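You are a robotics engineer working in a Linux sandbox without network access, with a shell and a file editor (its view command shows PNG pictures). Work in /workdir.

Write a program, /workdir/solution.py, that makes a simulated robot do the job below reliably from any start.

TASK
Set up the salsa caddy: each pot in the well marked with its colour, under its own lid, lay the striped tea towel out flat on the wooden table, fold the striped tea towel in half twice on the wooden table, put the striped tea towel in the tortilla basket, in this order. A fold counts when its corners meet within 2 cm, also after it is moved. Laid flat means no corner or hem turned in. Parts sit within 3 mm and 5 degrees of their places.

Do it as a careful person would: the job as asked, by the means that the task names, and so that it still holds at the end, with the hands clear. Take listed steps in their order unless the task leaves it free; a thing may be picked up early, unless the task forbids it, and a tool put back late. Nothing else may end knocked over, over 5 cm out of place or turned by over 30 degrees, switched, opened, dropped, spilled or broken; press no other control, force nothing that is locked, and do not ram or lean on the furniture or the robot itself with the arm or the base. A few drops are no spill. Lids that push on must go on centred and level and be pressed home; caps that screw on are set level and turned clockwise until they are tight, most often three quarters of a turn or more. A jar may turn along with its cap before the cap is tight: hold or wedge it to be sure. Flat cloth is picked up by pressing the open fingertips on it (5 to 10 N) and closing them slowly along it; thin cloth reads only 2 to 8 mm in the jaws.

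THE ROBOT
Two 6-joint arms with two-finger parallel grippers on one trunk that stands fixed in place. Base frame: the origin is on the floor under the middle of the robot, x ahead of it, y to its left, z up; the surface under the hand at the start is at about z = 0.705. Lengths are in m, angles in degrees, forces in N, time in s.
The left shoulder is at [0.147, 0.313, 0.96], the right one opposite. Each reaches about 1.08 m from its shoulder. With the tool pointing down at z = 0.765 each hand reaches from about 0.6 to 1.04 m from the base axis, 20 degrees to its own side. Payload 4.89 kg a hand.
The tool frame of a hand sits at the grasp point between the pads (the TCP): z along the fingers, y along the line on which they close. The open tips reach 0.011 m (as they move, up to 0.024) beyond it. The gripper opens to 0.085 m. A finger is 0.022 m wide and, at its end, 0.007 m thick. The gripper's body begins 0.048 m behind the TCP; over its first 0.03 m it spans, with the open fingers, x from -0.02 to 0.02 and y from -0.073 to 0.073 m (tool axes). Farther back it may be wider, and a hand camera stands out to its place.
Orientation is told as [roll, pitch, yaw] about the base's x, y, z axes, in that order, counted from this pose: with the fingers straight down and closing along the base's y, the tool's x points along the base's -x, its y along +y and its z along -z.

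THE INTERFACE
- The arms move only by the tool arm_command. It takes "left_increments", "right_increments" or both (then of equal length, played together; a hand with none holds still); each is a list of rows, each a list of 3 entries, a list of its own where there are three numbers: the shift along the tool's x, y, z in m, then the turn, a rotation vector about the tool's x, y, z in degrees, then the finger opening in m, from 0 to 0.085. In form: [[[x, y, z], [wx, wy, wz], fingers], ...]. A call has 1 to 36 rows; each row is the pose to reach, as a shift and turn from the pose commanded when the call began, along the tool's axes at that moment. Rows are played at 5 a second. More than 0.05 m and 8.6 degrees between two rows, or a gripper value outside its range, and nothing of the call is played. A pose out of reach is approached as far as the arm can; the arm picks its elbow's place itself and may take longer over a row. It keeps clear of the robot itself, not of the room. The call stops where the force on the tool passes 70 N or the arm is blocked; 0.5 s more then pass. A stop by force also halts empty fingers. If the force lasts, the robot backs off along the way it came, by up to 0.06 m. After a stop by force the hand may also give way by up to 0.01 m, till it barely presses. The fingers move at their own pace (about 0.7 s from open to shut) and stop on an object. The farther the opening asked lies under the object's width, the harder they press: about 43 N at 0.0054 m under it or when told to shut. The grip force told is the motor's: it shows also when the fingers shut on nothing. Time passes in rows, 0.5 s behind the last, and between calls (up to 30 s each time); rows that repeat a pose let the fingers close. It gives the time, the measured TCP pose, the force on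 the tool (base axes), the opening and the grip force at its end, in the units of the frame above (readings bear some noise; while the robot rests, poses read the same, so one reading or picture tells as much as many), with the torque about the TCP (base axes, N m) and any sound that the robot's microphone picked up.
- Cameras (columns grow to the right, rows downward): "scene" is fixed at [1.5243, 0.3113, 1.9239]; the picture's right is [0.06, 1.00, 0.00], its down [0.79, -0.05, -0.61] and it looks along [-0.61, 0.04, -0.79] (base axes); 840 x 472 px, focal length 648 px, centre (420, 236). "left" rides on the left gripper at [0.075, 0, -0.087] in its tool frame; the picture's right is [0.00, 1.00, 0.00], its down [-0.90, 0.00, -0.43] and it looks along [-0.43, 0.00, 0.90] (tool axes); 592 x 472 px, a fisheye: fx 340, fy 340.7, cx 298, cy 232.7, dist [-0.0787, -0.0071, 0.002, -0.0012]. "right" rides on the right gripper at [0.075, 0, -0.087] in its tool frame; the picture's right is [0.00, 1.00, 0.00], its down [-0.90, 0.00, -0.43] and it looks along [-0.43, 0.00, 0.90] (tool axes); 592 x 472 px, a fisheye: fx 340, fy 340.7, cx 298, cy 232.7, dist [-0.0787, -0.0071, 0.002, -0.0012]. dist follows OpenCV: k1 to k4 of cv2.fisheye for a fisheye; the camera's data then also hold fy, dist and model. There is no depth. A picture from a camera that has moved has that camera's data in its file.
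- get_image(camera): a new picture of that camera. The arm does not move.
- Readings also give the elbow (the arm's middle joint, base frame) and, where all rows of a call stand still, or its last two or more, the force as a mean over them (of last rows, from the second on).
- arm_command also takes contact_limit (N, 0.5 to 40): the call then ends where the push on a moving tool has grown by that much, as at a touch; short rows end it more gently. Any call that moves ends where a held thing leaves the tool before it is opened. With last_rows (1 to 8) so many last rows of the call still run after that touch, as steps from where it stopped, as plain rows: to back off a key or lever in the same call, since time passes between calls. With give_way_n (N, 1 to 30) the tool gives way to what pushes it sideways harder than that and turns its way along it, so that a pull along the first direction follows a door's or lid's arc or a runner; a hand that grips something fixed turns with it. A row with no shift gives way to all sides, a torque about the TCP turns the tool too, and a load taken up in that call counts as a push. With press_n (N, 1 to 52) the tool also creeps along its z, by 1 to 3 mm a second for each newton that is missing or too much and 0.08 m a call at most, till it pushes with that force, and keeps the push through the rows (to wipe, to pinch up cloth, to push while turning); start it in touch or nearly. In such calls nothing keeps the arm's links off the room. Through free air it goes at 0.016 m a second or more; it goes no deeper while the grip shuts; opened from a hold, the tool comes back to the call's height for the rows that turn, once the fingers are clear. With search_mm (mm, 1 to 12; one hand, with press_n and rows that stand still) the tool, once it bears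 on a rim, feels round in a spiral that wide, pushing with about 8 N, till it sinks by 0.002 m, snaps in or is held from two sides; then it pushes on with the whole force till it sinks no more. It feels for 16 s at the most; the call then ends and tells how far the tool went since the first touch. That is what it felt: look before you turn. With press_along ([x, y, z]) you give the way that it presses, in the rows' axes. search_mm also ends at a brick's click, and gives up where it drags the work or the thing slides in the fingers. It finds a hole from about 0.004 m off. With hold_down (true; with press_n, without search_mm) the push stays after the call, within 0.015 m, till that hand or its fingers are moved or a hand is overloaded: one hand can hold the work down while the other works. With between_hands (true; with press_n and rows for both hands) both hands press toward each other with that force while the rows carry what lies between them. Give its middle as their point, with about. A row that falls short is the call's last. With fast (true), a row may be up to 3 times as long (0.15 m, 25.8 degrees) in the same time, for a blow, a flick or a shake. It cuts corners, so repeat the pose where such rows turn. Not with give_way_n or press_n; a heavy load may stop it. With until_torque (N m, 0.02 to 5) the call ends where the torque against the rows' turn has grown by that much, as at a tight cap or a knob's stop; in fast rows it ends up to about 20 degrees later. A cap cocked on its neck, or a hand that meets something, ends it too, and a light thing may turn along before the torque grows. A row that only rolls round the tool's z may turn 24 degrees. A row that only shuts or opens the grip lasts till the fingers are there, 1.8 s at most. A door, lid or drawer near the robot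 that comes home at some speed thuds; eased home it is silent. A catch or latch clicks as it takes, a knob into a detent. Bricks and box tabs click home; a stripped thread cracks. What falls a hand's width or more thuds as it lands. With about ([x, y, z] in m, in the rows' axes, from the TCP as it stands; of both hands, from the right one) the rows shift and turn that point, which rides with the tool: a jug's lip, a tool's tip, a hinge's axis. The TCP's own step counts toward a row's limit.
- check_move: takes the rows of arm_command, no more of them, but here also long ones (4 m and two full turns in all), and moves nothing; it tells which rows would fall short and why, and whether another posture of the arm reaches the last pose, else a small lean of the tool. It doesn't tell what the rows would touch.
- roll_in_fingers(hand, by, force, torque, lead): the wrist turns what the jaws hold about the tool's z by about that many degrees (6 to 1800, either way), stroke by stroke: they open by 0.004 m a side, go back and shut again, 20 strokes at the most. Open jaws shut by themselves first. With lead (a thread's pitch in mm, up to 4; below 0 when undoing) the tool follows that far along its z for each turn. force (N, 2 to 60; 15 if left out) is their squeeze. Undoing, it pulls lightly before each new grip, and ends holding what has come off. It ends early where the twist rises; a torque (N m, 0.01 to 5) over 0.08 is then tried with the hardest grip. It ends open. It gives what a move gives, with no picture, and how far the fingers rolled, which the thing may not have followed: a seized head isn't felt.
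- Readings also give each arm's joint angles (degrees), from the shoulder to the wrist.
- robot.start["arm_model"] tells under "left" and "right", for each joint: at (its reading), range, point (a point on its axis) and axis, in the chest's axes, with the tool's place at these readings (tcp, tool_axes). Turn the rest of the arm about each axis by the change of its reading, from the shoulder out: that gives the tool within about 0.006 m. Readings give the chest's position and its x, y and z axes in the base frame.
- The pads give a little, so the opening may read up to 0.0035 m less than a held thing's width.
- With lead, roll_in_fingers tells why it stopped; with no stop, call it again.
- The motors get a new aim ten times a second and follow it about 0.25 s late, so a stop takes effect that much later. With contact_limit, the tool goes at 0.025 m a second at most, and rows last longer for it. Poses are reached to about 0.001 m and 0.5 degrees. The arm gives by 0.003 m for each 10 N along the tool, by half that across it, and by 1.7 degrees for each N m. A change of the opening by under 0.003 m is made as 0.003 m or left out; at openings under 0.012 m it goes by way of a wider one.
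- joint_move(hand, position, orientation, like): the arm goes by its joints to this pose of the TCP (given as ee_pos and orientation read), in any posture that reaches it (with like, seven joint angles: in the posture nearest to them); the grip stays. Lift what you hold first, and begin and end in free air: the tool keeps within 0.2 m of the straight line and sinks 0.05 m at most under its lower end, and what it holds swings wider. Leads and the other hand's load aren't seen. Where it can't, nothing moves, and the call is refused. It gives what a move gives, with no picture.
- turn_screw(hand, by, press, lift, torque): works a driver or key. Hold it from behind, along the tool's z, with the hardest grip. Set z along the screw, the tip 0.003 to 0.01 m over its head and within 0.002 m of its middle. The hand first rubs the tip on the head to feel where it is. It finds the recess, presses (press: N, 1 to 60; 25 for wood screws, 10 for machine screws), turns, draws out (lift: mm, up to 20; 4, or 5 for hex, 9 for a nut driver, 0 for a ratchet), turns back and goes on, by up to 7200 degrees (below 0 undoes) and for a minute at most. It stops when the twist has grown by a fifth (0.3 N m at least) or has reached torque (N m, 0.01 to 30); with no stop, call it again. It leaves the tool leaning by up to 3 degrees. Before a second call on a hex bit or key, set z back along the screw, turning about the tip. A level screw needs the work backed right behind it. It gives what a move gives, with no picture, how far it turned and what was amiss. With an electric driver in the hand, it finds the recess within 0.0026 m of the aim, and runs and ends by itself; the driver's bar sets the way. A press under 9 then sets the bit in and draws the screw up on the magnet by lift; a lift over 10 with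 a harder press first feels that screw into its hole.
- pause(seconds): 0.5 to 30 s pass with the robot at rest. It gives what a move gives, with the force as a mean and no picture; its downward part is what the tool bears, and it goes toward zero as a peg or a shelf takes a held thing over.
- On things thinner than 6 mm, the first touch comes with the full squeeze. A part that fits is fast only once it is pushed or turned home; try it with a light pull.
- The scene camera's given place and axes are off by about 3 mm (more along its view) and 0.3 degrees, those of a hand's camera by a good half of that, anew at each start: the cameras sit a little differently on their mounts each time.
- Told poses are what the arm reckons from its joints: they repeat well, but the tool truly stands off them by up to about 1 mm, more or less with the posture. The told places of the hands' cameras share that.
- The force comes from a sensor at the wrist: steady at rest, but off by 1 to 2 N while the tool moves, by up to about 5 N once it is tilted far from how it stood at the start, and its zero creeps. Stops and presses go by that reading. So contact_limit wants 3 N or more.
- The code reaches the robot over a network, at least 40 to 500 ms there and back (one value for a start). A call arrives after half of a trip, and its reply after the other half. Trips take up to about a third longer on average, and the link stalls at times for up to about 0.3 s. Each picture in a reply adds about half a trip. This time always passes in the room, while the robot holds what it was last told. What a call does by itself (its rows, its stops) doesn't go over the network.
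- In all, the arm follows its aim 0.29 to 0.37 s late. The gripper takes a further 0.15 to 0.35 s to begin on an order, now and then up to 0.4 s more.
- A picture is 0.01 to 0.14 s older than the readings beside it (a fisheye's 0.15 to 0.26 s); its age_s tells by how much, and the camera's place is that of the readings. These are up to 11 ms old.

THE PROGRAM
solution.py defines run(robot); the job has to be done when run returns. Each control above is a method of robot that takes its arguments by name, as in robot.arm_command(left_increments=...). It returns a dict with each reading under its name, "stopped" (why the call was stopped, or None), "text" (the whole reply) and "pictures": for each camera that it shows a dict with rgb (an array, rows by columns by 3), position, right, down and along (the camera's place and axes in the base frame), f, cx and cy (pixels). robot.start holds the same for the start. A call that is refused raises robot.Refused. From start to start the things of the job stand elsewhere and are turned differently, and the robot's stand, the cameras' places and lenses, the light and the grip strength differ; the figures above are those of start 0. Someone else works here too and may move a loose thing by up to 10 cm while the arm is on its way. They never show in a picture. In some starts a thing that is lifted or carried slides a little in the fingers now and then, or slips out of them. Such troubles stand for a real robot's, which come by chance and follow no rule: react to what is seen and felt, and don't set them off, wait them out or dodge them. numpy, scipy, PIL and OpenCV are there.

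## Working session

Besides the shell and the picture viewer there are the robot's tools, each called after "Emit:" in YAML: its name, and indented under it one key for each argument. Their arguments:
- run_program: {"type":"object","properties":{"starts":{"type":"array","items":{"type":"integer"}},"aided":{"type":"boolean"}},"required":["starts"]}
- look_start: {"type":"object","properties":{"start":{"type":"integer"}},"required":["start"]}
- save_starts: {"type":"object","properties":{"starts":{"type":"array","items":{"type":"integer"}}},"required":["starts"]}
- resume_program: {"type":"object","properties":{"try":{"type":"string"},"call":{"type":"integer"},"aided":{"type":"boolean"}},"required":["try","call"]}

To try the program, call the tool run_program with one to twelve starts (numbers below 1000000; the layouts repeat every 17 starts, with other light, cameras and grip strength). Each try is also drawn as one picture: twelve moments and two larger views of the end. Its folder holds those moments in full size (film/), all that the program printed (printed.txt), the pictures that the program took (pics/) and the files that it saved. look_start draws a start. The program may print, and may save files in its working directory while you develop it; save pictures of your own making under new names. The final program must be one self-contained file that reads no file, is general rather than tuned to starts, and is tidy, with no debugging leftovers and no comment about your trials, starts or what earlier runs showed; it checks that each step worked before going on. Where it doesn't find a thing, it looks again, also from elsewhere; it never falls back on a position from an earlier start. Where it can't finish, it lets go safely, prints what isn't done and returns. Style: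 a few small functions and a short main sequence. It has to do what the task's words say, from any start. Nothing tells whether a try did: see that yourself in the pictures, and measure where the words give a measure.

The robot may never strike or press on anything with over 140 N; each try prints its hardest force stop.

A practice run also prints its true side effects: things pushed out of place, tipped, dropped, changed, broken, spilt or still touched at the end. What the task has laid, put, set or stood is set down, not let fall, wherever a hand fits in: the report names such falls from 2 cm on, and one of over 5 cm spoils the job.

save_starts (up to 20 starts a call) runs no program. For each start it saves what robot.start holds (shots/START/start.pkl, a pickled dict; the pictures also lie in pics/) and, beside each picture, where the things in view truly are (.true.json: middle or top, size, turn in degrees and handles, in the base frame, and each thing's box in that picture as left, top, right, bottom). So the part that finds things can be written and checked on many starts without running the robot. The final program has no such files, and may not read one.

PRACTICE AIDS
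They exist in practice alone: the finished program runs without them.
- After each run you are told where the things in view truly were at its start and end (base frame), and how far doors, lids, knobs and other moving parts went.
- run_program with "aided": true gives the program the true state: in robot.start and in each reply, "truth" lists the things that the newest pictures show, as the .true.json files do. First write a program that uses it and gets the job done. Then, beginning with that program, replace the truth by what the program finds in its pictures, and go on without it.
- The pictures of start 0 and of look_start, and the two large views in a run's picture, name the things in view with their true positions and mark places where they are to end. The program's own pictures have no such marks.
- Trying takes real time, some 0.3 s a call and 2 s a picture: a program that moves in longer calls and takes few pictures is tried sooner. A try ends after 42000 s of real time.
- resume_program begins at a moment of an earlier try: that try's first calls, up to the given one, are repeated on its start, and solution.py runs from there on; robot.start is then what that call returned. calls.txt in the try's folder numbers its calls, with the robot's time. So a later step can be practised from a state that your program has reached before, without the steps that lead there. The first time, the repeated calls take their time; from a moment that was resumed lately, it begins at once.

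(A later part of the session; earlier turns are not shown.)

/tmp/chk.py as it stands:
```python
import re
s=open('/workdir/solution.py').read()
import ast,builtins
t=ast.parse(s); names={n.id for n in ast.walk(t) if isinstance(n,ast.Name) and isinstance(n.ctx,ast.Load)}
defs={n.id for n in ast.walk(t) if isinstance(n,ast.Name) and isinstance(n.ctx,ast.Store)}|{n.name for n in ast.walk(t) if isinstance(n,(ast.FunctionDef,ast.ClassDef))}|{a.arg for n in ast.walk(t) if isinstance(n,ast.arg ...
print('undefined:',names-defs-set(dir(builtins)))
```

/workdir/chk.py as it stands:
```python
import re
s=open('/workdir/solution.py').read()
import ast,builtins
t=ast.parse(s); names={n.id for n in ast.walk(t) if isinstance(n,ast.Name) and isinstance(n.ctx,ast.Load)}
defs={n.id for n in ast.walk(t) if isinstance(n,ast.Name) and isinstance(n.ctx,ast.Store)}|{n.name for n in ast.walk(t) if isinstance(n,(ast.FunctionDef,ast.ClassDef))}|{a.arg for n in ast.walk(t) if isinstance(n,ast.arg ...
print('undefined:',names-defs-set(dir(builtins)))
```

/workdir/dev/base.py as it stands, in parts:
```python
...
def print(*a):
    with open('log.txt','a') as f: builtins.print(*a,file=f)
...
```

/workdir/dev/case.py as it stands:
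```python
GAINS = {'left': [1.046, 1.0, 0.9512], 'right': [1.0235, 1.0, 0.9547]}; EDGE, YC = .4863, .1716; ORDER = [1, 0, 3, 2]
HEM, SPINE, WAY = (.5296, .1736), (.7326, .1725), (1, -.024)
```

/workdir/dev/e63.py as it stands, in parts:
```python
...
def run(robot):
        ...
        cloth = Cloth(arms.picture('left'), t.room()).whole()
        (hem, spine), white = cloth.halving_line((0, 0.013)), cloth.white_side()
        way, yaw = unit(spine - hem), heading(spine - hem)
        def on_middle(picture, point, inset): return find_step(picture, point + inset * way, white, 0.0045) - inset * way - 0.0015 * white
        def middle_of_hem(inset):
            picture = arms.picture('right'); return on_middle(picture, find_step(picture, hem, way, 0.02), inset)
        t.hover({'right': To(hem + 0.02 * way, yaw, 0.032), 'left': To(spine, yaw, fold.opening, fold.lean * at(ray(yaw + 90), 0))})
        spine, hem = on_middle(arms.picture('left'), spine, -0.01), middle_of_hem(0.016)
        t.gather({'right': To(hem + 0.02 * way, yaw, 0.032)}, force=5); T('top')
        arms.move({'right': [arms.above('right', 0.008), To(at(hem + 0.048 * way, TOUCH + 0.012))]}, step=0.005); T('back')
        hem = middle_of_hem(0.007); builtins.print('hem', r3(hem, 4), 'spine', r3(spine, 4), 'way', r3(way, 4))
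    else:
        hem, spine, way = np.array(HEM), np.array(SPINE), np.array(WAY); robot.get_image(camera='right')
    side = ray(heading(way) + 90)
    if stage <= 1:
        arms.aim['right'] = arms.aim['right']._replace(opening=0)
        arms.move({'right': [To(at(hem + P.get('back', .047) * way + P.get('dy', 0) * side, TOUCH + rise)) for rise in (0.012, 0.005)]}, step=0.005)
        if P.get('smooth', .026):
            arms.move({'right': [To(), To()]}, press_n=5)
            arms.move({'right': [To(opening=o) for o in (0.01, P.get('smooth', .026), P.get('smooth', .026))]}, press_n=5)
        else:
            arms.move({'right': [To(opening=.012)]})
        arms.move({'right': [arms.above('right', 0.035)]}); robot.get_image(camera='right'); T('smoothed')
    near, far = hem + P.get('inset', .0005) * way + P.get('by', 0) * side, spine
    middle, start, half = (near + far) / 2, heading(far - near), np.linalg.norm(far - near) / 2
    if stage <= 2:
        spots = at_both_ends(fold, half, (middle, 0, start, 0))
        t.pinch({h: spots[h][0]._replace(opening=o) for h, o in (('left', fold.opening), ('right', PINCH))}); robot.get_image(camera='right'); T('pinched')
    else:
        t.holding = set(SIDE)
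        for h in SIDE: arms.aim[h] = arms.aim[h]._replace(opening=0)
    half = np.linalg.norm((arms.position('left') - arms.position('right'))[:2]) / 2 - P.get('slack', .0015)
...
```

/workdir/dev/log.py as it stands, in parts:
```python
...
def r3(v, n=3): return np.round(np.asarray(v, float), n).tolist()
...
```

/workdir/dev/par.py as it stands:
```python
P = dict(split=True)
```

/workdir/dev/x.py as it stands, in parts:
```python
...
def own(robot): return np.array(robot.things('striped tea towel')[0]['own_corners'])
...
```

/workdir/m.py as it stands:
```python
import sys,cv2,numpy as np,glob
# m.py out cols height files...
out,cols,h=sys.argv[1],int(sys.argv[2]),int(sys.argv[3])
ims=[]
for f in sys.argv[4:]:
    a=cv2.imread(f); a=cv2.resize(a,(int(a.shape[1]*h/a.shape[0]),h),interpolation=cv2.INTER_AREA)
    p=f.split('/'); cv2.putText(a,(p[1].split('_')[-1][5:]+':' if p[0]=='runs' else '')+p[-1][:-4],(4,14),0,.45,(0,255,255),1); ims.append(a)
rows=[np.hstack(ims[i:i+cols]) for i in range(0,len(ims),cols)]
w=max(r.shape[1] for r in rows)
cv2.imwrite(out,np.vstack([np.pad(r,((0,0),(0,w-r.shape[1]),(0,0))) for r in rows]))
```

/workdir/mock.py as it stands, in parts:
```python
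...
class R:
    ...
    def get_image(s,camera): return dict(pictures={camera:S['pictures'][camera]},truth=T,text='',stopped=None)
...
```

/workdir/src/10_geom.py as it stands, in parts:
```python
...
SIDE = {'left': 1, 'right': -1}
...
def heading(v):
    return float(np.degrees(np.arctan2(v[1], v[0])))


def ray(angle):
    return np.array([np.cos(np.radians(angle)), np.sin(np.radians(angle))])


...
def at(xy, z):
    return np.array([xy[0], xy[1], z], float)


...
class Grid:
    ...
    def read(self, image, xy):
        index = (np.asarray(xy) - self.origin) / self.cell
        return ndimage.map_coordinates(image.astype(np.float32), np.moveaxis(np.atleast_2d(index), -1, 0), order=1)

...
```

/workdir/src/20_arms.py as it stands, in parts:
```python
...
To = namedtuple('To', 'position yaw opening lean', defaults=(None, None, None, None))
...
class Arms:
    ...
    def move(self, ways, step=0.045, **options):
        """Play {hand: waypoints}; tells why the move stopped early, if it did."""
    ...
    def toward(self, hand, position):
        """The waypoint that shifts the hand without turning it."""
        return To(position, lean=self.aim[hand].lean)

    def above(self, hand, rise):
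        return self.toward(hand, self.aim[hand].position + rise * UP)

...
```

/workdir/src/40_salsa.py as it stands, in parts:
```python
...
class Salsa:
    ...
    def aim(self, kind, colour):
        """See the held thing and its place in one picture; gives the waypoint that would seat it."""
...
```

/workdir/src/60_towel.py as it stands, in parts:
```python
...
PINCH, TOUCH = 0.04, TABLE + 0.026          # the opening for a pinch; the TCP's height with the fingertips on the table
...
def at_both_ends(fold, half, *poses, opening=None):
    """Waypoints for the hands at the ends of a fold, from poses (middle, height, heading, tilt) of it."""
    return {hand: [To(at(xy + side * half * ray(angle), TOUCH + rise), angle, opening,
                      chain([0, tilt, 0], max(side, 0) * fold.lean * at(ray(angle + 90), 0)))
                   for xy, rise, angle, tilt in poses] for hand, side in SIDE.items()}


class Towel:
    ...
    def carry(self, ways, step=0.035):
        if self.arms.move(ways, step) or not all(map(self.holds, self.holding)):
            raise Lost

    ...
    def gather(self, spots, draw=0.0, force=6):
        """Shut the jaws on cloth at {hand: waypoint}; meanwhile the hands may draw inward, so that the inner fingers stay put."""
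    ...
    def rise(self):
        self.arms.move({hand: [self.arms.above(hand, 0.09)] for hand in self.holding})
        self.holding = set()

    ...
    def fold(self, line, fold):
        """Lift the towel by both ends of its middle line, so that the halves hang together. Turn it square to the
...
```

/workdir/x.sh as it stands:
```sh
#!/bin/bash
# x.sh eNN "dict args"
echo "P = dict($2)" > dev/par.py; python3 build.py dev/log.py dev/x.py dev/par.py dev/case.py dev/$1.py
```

```bash
cd /workdir; ls runs | tail -40
```

```text
075_start83
075_start84
075_start85
076_start39
077_start39
078_start39
079_start39
080_start86
080_start87
080_start88
080_start89
080_start90
080_start91
080_start92
080_start93
080_start94
080_start95
080_start96
080_start97
081_start96
082_start96
083_start96
084_start96
085_start93
086_start93
087_start39
088_start39
089_start138
089_start139
089_start140
089_start141
089_start142
089_start143
089_start144
089_start145
089_start146
089_start147
089_start148
089_start149
090_start139
```

```bash
cd /workdir && cat t56.py; python3 t56.py 089 2>&1 | head -60; cat t55.py; cat runs/090_start139/printed.txt
```

```text
import sys,glob,re,json,numpy as np
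def C(l): return np.array(json.loads(re.search(r'(\[\[.*\]\])',l)[1]))
def P(l): return np.array(json.loads(re.search(r' [lr] (\[.*?\])',l)[1]))
I=lambda v: str(np.rint(1000*np.asarray(v)).astype(int).tolist()).replace(' ','')
for run in sys.argv[1:]:
  for d in sorted(glob.glob(f'runs/{run}_start*')):
    L=open(d+'/log.txt').read().split('\n'); last=None; st=0; hand={}; steps=[]
    for i,l in enumerate(L):
        if 'TOWEL' in l: last=C(l)
        m=re.match(r'#(\d+) t=\S+ ([lr]) ',l)
        if m: n=int(m[1]); hand[m[2]]=P(l)
        if l.startswith('FOLDED 1'):
            c=last; pairs=[]
            for a,b in ((0,1),(2,3)):
                t,b=(a,b) if c[a,2]>c[b,2] else (b,a); pairs.append((c[b,1],t,b))
            pairs.sort(); (_,tr,br),(_,tl,bl)=pairs; o=[tr,br,bl,tl]
            out=f"{d[5:8]}:{d.split('start')[1]:>3}#{n} o{''.join(map(str,o))} e{I((c[tr]-c[br]+c[tl]-c[bl])[:2]/2)}"; st=1; steps=[]
        if st and 'WHITE' in l: out+=' W'+('+' if '-' not in l.split(',')[1] else '-')
        if st and 'STEP' in l: steps.append(float(l.split()[1]))
        if st and l.startswith('TOP'): out+=' top'+l.split()[1][4:]
        if st and l.startswith('GRIP 2'):
            out+=' g'+','.join(w[4:] for w in l.split()[2:])+' y'+I(last[o,1]-hand['r'][1]); st=2
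        elif st==2 and 'TOWEL' in l and last[:,2].max()<.7:
            out+=' hang z'+I(hand['r'][2]-last[o,2]-.16)+' y'+I(last[o,1]-hand['r'][1]); st=3
        if st and l.startswith('FOLDED 2'):
            mid=(last[br]+last[bl])/2
            print(out,'end x'+I(last[o,0]-mid[0]),'y'+I(last[o,1]-mid[1]),round(1000*max(np.linalg.norm(a-b) for a in last for b in last))); st=0
089:138#211 o2301 e[2,-6] W+ top29 g25,29 y[-123,-136,136,104] hang z[6,8,5,0] y[15,1,-5,34] end x[2,0,0,2] y[11,4,-4,9] 15
089:138#398 o1032 e[12,-3] W- top25 g25,22 y[-119,-138,135,110] end x[-38,9,-9,-12] y[-52,-12,12,55] 112
089:139#167 o1032 e[-2,1] W- top29 g25,43 y[-120,-134,136,117] hang z[18,5,7,-11] y[16,-2,-3,-4] end x[-14,1,-1,11] y[18,2,-2,-3] 33
089:139#257 o3210 e[-3,6] W+ top25 g22,43 y[-133,-159,147,119] hang z[26,104,99,-11] y[39,151,147,-2] end x[68,-1,1,101] y[-129,11,-11,-160] 201
089:139#370 o1032 e[1,-1] W- top29 g25,5 y[-119,-136,136,117] hang z[9,7,5,-11] y[9,-4,-3,-2] end x[-2,0,1,9] y[10,1,-1,-1] 19
089:140#217 o1032 e[-4,12] W- top27 g27,33 y[-107,-136,136,125] hang z[1,7,6,2] y[3,-3,-3,1] end x[2,1,-1,-4] y[6,2,-2,1] 10
089:140#380 o2301 e[-7,-2] W+ top39 g39,27 y[-144,-142,136,134] hang z[4,7,2,-1] y[-23,-16,-46,-37] end x[14,2,-2,4] y[6,14,-14,-10] 28
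089:142#211 o2301 e[-1,-8] W+ top27 g2,4 y[-117,-134,136,111] hang z[3,6,6,1] y[7,0,-3,9] end x[2,1,-1,-3] y[6,3,-3,6] 11
089:144#185 o1032 e[1,1] W- top23 g27,46 y[-120,-134,135,118] hang z[13,6,8,-12] y[22,1,1,-3] end x[-9,1,-1,12] y[16,1,-1,-2] 28
089:144#364 o3210 e[-2,4] W+ top27 g27,34 y[-124,-136,134,115] hang z[8,8,6,-9] y[13,3,3,-1] end x[1,0,0,16] y[8,2,-2,-8] 22
089:145#236 o1032 e[1,4] W- top28 g28,37 y[-120,-130,134,120] hang z[3,6,5,-5] y[-1,-7,-1,-1] end x[2,4,-4,-3] y[5,-2,2,5] 14
089:145#400 o1032 e[-3,8] W- top28 g28,39 y[-115,-136,135,117] hang z[4,7,6,5] y[9,-2,-1,4] end x[1,0,0,-2] y[9,1,-2,1] 11
089:146#237 o1032 e[-1,0] W- top3 g3,37 y[-118,-133,137,120] hang z[3,6,7,3] y[9,3,2,10] end x[0,1,-1,0] y[6,2,-1,5] 8
089:147#201 o1032 e[5,-4] W- top28 g28,44 y[-118,-132,136,113] hang z[16,5,8,-11] y[20,1,0,-4] end x[-8,1,-1,14] y[15,2,-2,-7] 32
089:148#224 o1032 e[-1,3] W- top29 g23,49 y[-115,-134,124,112] hang z[16,7,-5,-13] y[24,-1,6,-7] end x[-17,-4,4,8] y[19,-2,2,-5] 35
089:149#227 o2301 e[1,-5] W+ top23 g29,52 y[-119,-136,136,107] hang z[6,8,8,4] y[8,-1,-7,8] end x[3,1,0,-3] y[8,3,-3,12] 15
089:149#425 o2301 e[1,-6] W+ top23 g29,29 y[-121,-137,136,111] hang z[5,5,7,5] y[9,2,-7,16] end x[0,-1,0,-7] y[10,4,-4,15] 21
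exec(open('t50.py').read().split("def cases")[0])
# pictures after a log key, cropped:  t55.py RUN key nth x0 y0 x1 y1 cols scale
run,key,nth=sys.argv[1],sys.argv[2],int(sys.argv[3]); x0,y0,x1,y1,cols=map(int,sys.argv[4:9]); sc=float(sys.argv[9]); ims=[]
for d in sorted(glob.glob(f'runs/{run}_start*')):
    s=d.split('start')[1]; E=events(run,s)
    for i,(l,p,n) in enumerate(E):
        if l.strip().startswith(key):
            P=[(p,n) for l,p,n in E[i:] if p] if nth>=0 else [(p,n) for l,p,n in E[:i] if p]
            if len(P)<=max(nth,0): continue
            p,n=P[nth]; im=cv2.imread(p)[y0:y1,x0:x1]; im=cv2.resize(im,None,fx=sc,fy=sc,interpolation=cv2.INTER_CUBIC)
            g=[l for l,_,_ in E[i:] if 'GAPS' in l or 'LOST' in l][:1]
            cv2.putText(im,f"{s}#{n} {l.strip()[len(key):]}",(2,14),0,.5,(0,0,0)); cv2.putText(im,g[0].strip()[5:].replace(' ','') if g else '',(2,30),0,.5,(160,0,0)); ims.append(im)
ims+=[0*ims[0]]*(-len(ims)%cols); cv2.imwrite('viz/a.png',np.vstack([np.hstack(ims[i:i+cols]) for i in range(0,len(ims),cols)]))
#9 top w 0.0029 0.0482 side [-140,-149,156,141] along [-25,-17,-17,-25] drop [24,24,27,25]
#10 back w 0.0029 0.0482 side [-128,-148,156,129] along [-53,-47,-47,-55] drop [33,32,37,35]
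hem [0.5281, 0.1743] spine [0.7314, 0.1722] way [0.9998, -0.0198]
#16 smoothed w 0.0263 0.0482 side [-132,-151,159,135] along [-50,-43,-43,-53] drop [56,56,60,57]
#23 pinched w 0.0029 0.0032 side [-120,-133,136,117] along [-2,2,1,-7] drop [51,51,55,52]
#25 lift 0.07 w 0.0029 0.0032 side [-92,-106,107,88] along [-7,-3,-3,-9] drop [91,90,94,92]
#27 lift 0.12 w 0.0029 0.0032 side [-35,-47,47,31] along [-7,-4,-5,-11] drop [142,145,145,142]
#29 lift 0.1905 w 0.0029 0.0032 side [-12,-6,2,4] along [-7,-3,-2,11] drop [146,166,167,171]
#30 half turn w 0.0029 0.0032 side [-4,2,11,11] along [-6,-3,-4,18] drop [148,166,167,179]
#31 turned w 0.0029 0.0032 side [-6,0,9,9] along [-4,-2,-2,20] drop [148,165,166,179]
#32 beyond w 0.0029 0.0032 side [-7,-1,8,9] along [-5,-2,-2,19] drop [148,166,166,180]
```

```bash
cd /workdir && python3 - <<'E'
s=open('dev/e63.py').read()
a=s.index("        t.gather({'right'"); b=s.index("    near, far =")
new='''        o = P.get('o', .034); spot = hem + (P.get('front', .014) + o / 2) * way
        t.gather({'right': To(spot, yaw + 90, o)}, draw=-P.get('draw', o / 2 - .004), force=5); robot.get_image(camera='right'); T('top')
        if P.get('shift'): arms.move({'right': [arms.toward('right', arms.aim['right'].position + at(P['shift'] * way, .003))]}, step=0.005)
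        arms.move({'right': [To(opening=.014)]})
        arms.move({'right': [arms.above('right', 0.035), To(at(hem + 0.02 * way, TOUCH + 0.04), yaw, PINCH)]}); T('released')
        hem = middle_of_hem(0.007); builtins.print('hem', r3(hem, 4), 'spine', r3(spine, 4), 'way', r3(way, 4))
    else:
        hem, spine, way = np.array(HEM), np.array(SPINE), np.array(WAY); robot.get_image(camera='right')
    side = ray(heading(way) + 90)
'''
s=s[:a]+new+s[b:]
s+='''    if P.get('land'):
        half += .001; down, bent = (rest, 0.008, 90, fold.tilt), (rest - (0.0004 * fold.bend, 0), 0.007, 90, fold.tilt - fold.bend)
        t.carry(at_both_ends(fold, half, ((t.edge + 0.03, rest[1]), 0.03, 90, 0), (rest - (0.025, 0), 0.025, 90, fold.tilt), down, bent, bent, down), 0.02)
        arms.move({hand: [To(opening=0.02)] for hand in SIDE})
        arms.move(at_both_ends(fold, half, (rest + (fold.leave[0], 0), fold.leave[1], 90, fold.tilt)), step=0.012); t.rise(); robot.get_image(camera='right'); T('landed')
        c = own(robot); builtins.print('gap', max(np.linalg.norm(a - b) for a in c for b in c))
'''
open('dev/e64.py','w').write(s)
E
./x.sh e64 "land=True" && python3 chk.py
```

```text
undefined: set()
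```

Emit:
resume_program:
  try: "089_start139"
  call: 167
  aided: true

```text
start 139: the program ran to its end; ended at 394 s after 26 calls; force stops 0; side effects: none; picture: runs/091_start139/film.png
truly, at the start (base frame, m): salsa pot middle [0.844, 0.578, 0.738], turned -93.0 degrees; salsa lid middle [0.744, 0.497, 0.728], turned -93.0 degrees; salsa pot middle [0.824, 0.488, 0.738], turned 5.0 degrees; salsa lid middle [0.769, 0.674, 0.728], turned -80.0 degrees; salsa pot middle [0.849, 0.664, 0.738], turned -93.0 degrees; salsa lid middle [0.729, 0.573, 0.728], turned 91.0 degrees; striped tea towel middle [0.715, 0.18, 0.733], its own corners [[0.696, 0.145, 0.706], [0.665, 0.281, 0.706], [0.729, 0.262, 0.711], [0.722, 0.032, 0.706]], 22% lying open; wooden table top [0.836, -0.087, 0.705], turned 0.0 degrees; tortilla basket top [0.944, 0.252, 0.709], turned -80.0 degrees; salsa caddy middle [0.617, 0.57, 0.717], turned -90.0 degrees; teal gym shorts middle [0.62, -0.233, 0.74], its own corners (two of the hem, then the upper outer ends) [[0.669, -0.244, 0.706], [0.664, -0.127, 0.706], [0.553, -0.114, 0.71], [0.53, -0.262, 0.707]], the middle of its top edge [0.599, -0.156, 0.706], 18% lying open; salsa pot board middle [0.797, 0.581, 0.709], turned -93.0 degrees; coffee mill crank middle [0.84, -0.287, 0.903], turned to 0.0 degrees (shut 0.0, open 360.0); coffee mill drawer middle [0.818, -0.22, 0.737], slid to 0.0 (shut 0.0, open 0.075); coffee mill middle [0.84, -0.22, 0.788], turned -90.0 degrees
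truly, at the end (base frame, m): salsa pot middle [0.625, 0.641, 0.741], turned -3.0 degrees; salsa lid middle [0.625, 0.641, 0.773], turned -3.0 degrees; salsa pot middle [0.625, 0.571, 0.741], turned 65.0 degrees; salsa lid middle [0.625, 0.571, 0.773], turned 11.0 degrees; salsa pot middle [0.625, 0.501, 0.741], turned -138.0 degrees; salsa lid middle [0.626, 0.501, 0.773], turned -179.0 degrees; striped tea towel middle [0.607, 0.139, 0.709], its own corners [[0.537, 0.036, 0.706], [0.549, 0.03, 0.706], [0.53, 0.035, 0.711], [0.531, 0.037, 0.708]], 26% lying open; wooden table top [0.836, -0.087, 0.705], turned 0.0 degrees; tortilla basket top [0.976, 0.253, 0.709], turned -90.0 degrees; teal gym shorts middle [0.62, -0.233, 0.74], its own corners (two of the hem, then the upper outer ends) [[0.669, -0.244, 0.706], [0.663, -0.126, 0.706], [0.553, -0.114, 0.71], [0.53, -0.262, 0.707]], the middle of its top edge [0.599, -0.156, 0.706], 18% lying open; coffee mill drawer middle [0.818, -0.22, 0.737], slid to 0.0 (shut 0.0, open 0.075); tortilla basket middle [0.976, 0.253, 0.725], turned -90.0 degrees; coffee mill middle [0.84, -0.22, 0.788], turned -90.0 degrees; coffee pad middle [0.95, -0.125, 0.723], turned 0.0 degrees; coffee pad middle [0.95, -0.125, 0.711], turned 0.0 degrees; coffee mill crank middle [0.84, -0.287, 0.903], turned to 0.0 degrees (shut 0.0, open 360.0)
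truly, parts that move: coffee mill crank turns from 0 (shut) to 360 (open) degrees: 0 at the start, 0 to 0 on the way, 0 at the end; coffee mill drawer slides from 0 (shut) to 75 (open) mm: 0 at the start, 0 to 0 on the way, 0 at the end
#10 top w 0.0032 0.0479 side [-134,-134,151,151] along [-47,-44,-43,-44] drop [24,26,27,25]
#12 released w 0.0407 0.0479 side [-142,-141,156,157] along [-26,-22,-21,-22] drop [62,64,65,62]
hem [0.5371, 0.1751] spine [0.7314, 0.1727] way [0.9998, -0.0198]
#20 pinched w 0.0029 0.0032 side [-133,-133,135,134] along [-11,-9,-11,-12] drop [52,54,56,52]
#21 beyond w 0.0025 0.0032 side [0,1,6,12] along [-17,-13,-7,-10] drop [151,162,163,159]
#26 landed w 0.0205 0.0202 side [135,147,153,154] along [-16,-10,-9,-11] drop [162,162,160,157]
gap 0.02027313493271331
```

```bash
cd /workdir && ls runs/091_start139/pics | tail -8 && grep -v TOWEL runs/091_start139/log.txt | cut -c1-170 | head -40; python3 m.py viz/a.png 3 472 $(ls runs/091_start139/pics/*right.png | tail -6)
```

```text
217_right.json
217_right.png
220_right.json
220_right.png
227_right.json
227_right.png
234_right.json
234_right.png
#1 PIC left
#2 t=347/10 l [0.7312,0.1711,0.7705] o=[-0.3,12.1,-1.4] F=[-0.3,-0.1,0.0] w=0.0479 g=0.0  
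#2 t=347/10 r [0.5451,0.1748,0.7703] o=[-0.1,0.0,-1.1] F=[-0.3,-0.4,0.8] w=0.032 g=0.1  
#3 PIC left
   STEP 0.0005 0.77
#4 PIC right
   STEP 0.001 0.75
   STEP 0.0035 0.75
#5 t=352/23 r [0.5567,0.1724,0.7704] o=[0.0,-0.1,88.9] F=[-0.4,0.0,0.0] w=0.0353 g=0.1  
#6 t=354/35 r [0.5579,0.1727,0.7306] o=[0.1,-0.1,88.9] F=[-0.2,-0.3,1.9] w=0.0335 g=0.1 {'contact_limit': 4} stopped in row 10 (right hand): the force on the tool changed
#7 t=356/45 r [0.5575,0.1723,0.7303] o=[0.1,-0.1,88.9] F=[-0.8,-0.5,4.8] w=0.0335 g=0.2 {'press_n': 5} 
#8 t=358/66 r [0.5693,0.1723,0.7312] o=[0.1,0.0,89.0] F=[-2.5,0.2,6.2] w=0.0112 g=0.9 {'press_n': 5} 
#9 t=359/87 r [0.5698,0.1719,0.7325] o=[0.1,0.0,88.9] F=[-0.8,-0.6,0.7] w=0.0032 g=9.8  
#10 PIC right
#11 t=361/104 r [0.5698,0.1719,0.7326] o=[0.1,0.0,88.9] F=[-0.7,-0.3,0.7] w=0.014 g=0.0  
#12 t=365/123 r [0.5486,0.1731,0.771] o=[-0.1,-0.1,-1.0] F=[-0.5,-0.6,0.5] w=0.0407 g=0.1  
#13 PIC right
   STEP 0.0095 0.71
   STEP 0.0 0.78
#14 t=367/129 l [0.731,0.1722,0.7705] o=[-0.3,12.0,-0.9] F=[-0.8,0.1,0.1] w=0.0479 g=0.1  
#14 t=367/129 r [0.5389,0.1744,0.7707] o=[-0.1,-0.2,-0.5] F=[0.0,-0.2,0.3] w=0.0407 g=0.0  
#15 t=370/150 l [0.7312,0.1723,0.7295] o=[-0.4,12.0,-0.9] F=[-1.1,0.1,0.7] w=0.0479 g=0.2 {'contact_limit': 4} stopped in row 10 (left hand): the force on the tool change
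#15 t=370/150 r [0.539,0.1746,0.7299] o=[-0.1,-0.2,-0.5] F=[-0.9,-0.4,2.3] w=0.0407 g=0.5 {'contact_limit': 4} stopped in row 10 (left hand): the force on the tool change
#16 t=371/168 l [0.731,0.1721,0.7291] o=[-0.5,11.7,-0.9] F=[-1.2,0.5,9.4] w=0.0482 g=1.7 {'press_n': 6} 
#16 t=371/168 r [0.539,0.1746,0.7294] o=[-0.1,-0.3,-0.5] F=[-1.4,-1.3,5.9] w=0.0407 g=0.2 {'press_n': 6} 
#17 t=373/204 l [0.7317,0.1709,0.7321] o=[-0.5,11.6,-1.1] F=[-0.7,-2.1,7.1] w=0.0122 g=1.7 {'press_n': 6} 
#17 t=373/204 r [0.5392,0.1751,0.7312] o=[0.1,-0.6,-0.6] F=[-0.6,-0.8,6.5] w=0.0119 g=2.0 {'press_n': 6} 
#18 t=375/232 l [0.7309,0.1715,0.7321] o=[-0.3,11.9,-1.1] F=[-1.2,0.0,2.1] w=0.0032 g=42.6  
#18 t=375/232 r [0.5387,0.1746,0.7325] o=[-0.2,-0.3,-0.6] F=[0.2,-0.3,1.0] w=0.0029 g=42.5  
#19 t=377/251 l [0.731,0.1717,0.7617] o=[-0.3,11.9,-1.1] F=[-1.2,0.3,-1.1] w=0.0032 g=43.1  
#19 t=377/251 r [0.5387,0.1745,0.7618] o=[-0.2,-0.3,-0.6] F=[0.3,-0.7,0.2] w=0.0029 g=42.7  
#20 PIC right
#21 t=383/341 l [0.4367,0.2361,0.8019] o=[0.7,11.6,90.2] F=[-0.1,-0.4,0.4] w=0.0032 g=42.7  
#21 t=383/341 r [0.4358,0.0468,0.8019] o=[0.3,0.3,90.0] F=[0.1,-0.6,-0.1] w=0.0025 g=42.8  
#22 t=389/453 l [0.6759,0.2385,0.7382] o=[12.5,11.5,92.8] F=[-0.8,-0.5,-1.2] w=0.0032 g=42.9  
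#22 t=389/453 r [0.6752,0.0456,0.7379] o=[12.3,0.2,89.9] F=[-0.1,-0.3,0.8] w=0.0025 g=42.6  
#23 t=390/473 l [0.6758,0.2386,0.7382] o=[12.6,11.5,92.8] F=[-0.9,0.0,-1.0] w=0.0202 g=0.0  
#23 t=390/473 r [0.6752,0.0457,0.738] o=[12.4,0.2,89.9] F=[-0.6,-0.4,0.5] w=0.0205 g=0.0  
#24 t=392/488 l [0.6834,0.2383,0.778] o=[12.6,11.5,92.8] F=[-0.8,0.0,-1.5] w=0.0202 g=0.1  
#24 t=392/488 r [0.6842,0.0452,0.7776] o=[12.3,0.2,89.9] F=[-0.4,-1.0,-0.3] w=0.0205 g=0.0  
```

View /workdir/viz/a.png

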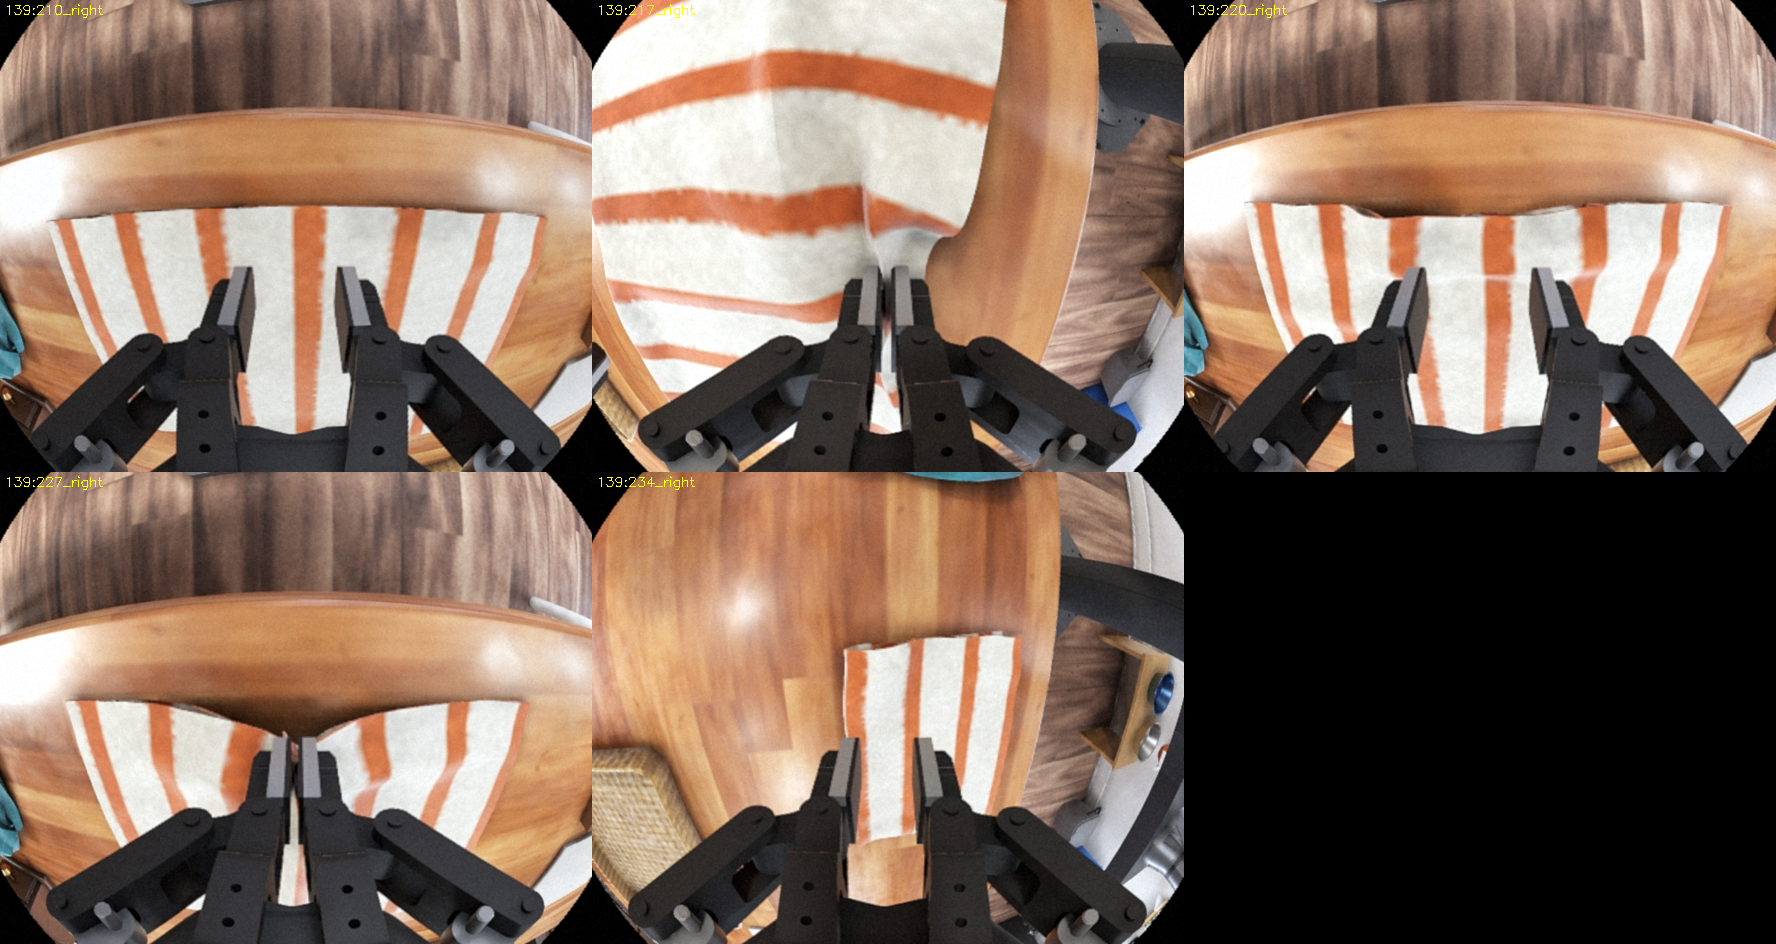

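```bash
cd /workdir && python3 - <<'E'
import cv2,numpy as np
a=cv2.imread('runs/091_start139/pics/217_right.png')[120:360,120:440]; b=cv2.imread('runs/091_start139/pics/220_right.png')[150:390,140:460]; c=cv2.imread('runs/091_start139/pics/227_right.png')[190:430,140:460];d=cv2.imread('runs/091_start139/pics/234_right.png')[130:370,200:520]
f=lambda i: cv2.resize(i,None,fx=2.8,fy=2.8,interpolation=cv2.INTER_CUBIC)
cv2.imwrite('viz/a.png',np.vstack([np.hstack([f(a),f(b)]),np.hstack([f(c),f(d)])]))
E
grep TOWEL runs/091_start139/log.txt | cut -c1-170
```

```text
   TOWEL [[0.531,0.017,0.709],[0.528,0.017,0.711],[0.532,0.333,0.708],[0.532,0.332,0.706]] open 0.52 top 0.716
   TOWEL [[0.531,0.018,0.709],[0.528,0.017,0.711],[0.532,0.333,0.708],[0.532,0.332,0.706]] open 0.52 top 0.716
   TOWEL [[0.531,0.017,0.709],[0.528,0.017,0.711],[0.532,0.333,0.708],[0.532,0.332,0.706]] open 0.52 top 0.716
   TOWEL [[0.529,0.027,0.707],[0.526,0.028,0.709],[0.53,0.327,0.708],[0.531,0.327,0.706]] open 0.49 top 0.722
   TOWEL [[0.525,0.038,0.707],[0.522,0.038,0.709],[0.527,0.323,0.708],[0.528,0.323,0.706]] open 0.46 top 0.726
   TOWEL [[0.525,0.038,0.707],[0.522,0.038,0.709],[0.527,0.325,0.708],[0.528,0.324,0.706]] open 0.47 top 0.725
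   TOWEL [[0.525,0.032,0.707],[0.521,0.031,0.709],[0.528,0.33,0.709],[0.529,0.329,0.706]] open 0.48 top 0.722
   TOWEL [[0.525,0.032,0.707],[0.521,0.031,0.709],[0.528,0.33,0.709],[0.529,0.329,0.706]] open 0.49 top 0.719
   TOWEL [[0.531,0.036,0.707],[0.529,0.036,0.71],[0.529,0.317,0.709],[0.53,0.318,0.706]] open 0.45 top 0.731
   TOWEL [[0.53,0.036,0.708],[0.528,0.035,0.71],[0.527,0.314,0.709],[0.529,0.316,0.706]] open 0.45 top 0.734
   TOWEL [[0.528,0.042,0.708],[0.526,0.042,0.711],[0.529,0.309,0.71],[0.53,0.31,0.706]] open 0.43 top 0.76
   TOWEL [[0.528,0.042,0.708],[0.526,0.042,0.71],[0.529,0.309,0.71],[0.53,0.31,0.706]] open 0.43 top 0.76
   TOWEL [[0.435,0.034,0.64],[0.436,0.03,0.651],[0.424,0.037,0.643],[0.43,0.04,0.639]] open 0.07 top 0.798
   TOWEL [[0.538,0.035,0.706],[0.55,0.03,0.706],[0.531,0.034,0.711],[0.532,0.037,0.707]] open 0.25 top 0.731
   TOWEL [[0.537,0.036,0.706],[0.549,0.03,0.706],[0.53,0.035,0.711],[0.531,0.037,0.707]] open 0.25 top 0.729
   TOWEL [[0.537,0.036,0.706],[0.549,0.03,0.706],[0.53,0.035,0.711],[0.531,0.037,0.708]] open 0.26 top 0.726
```

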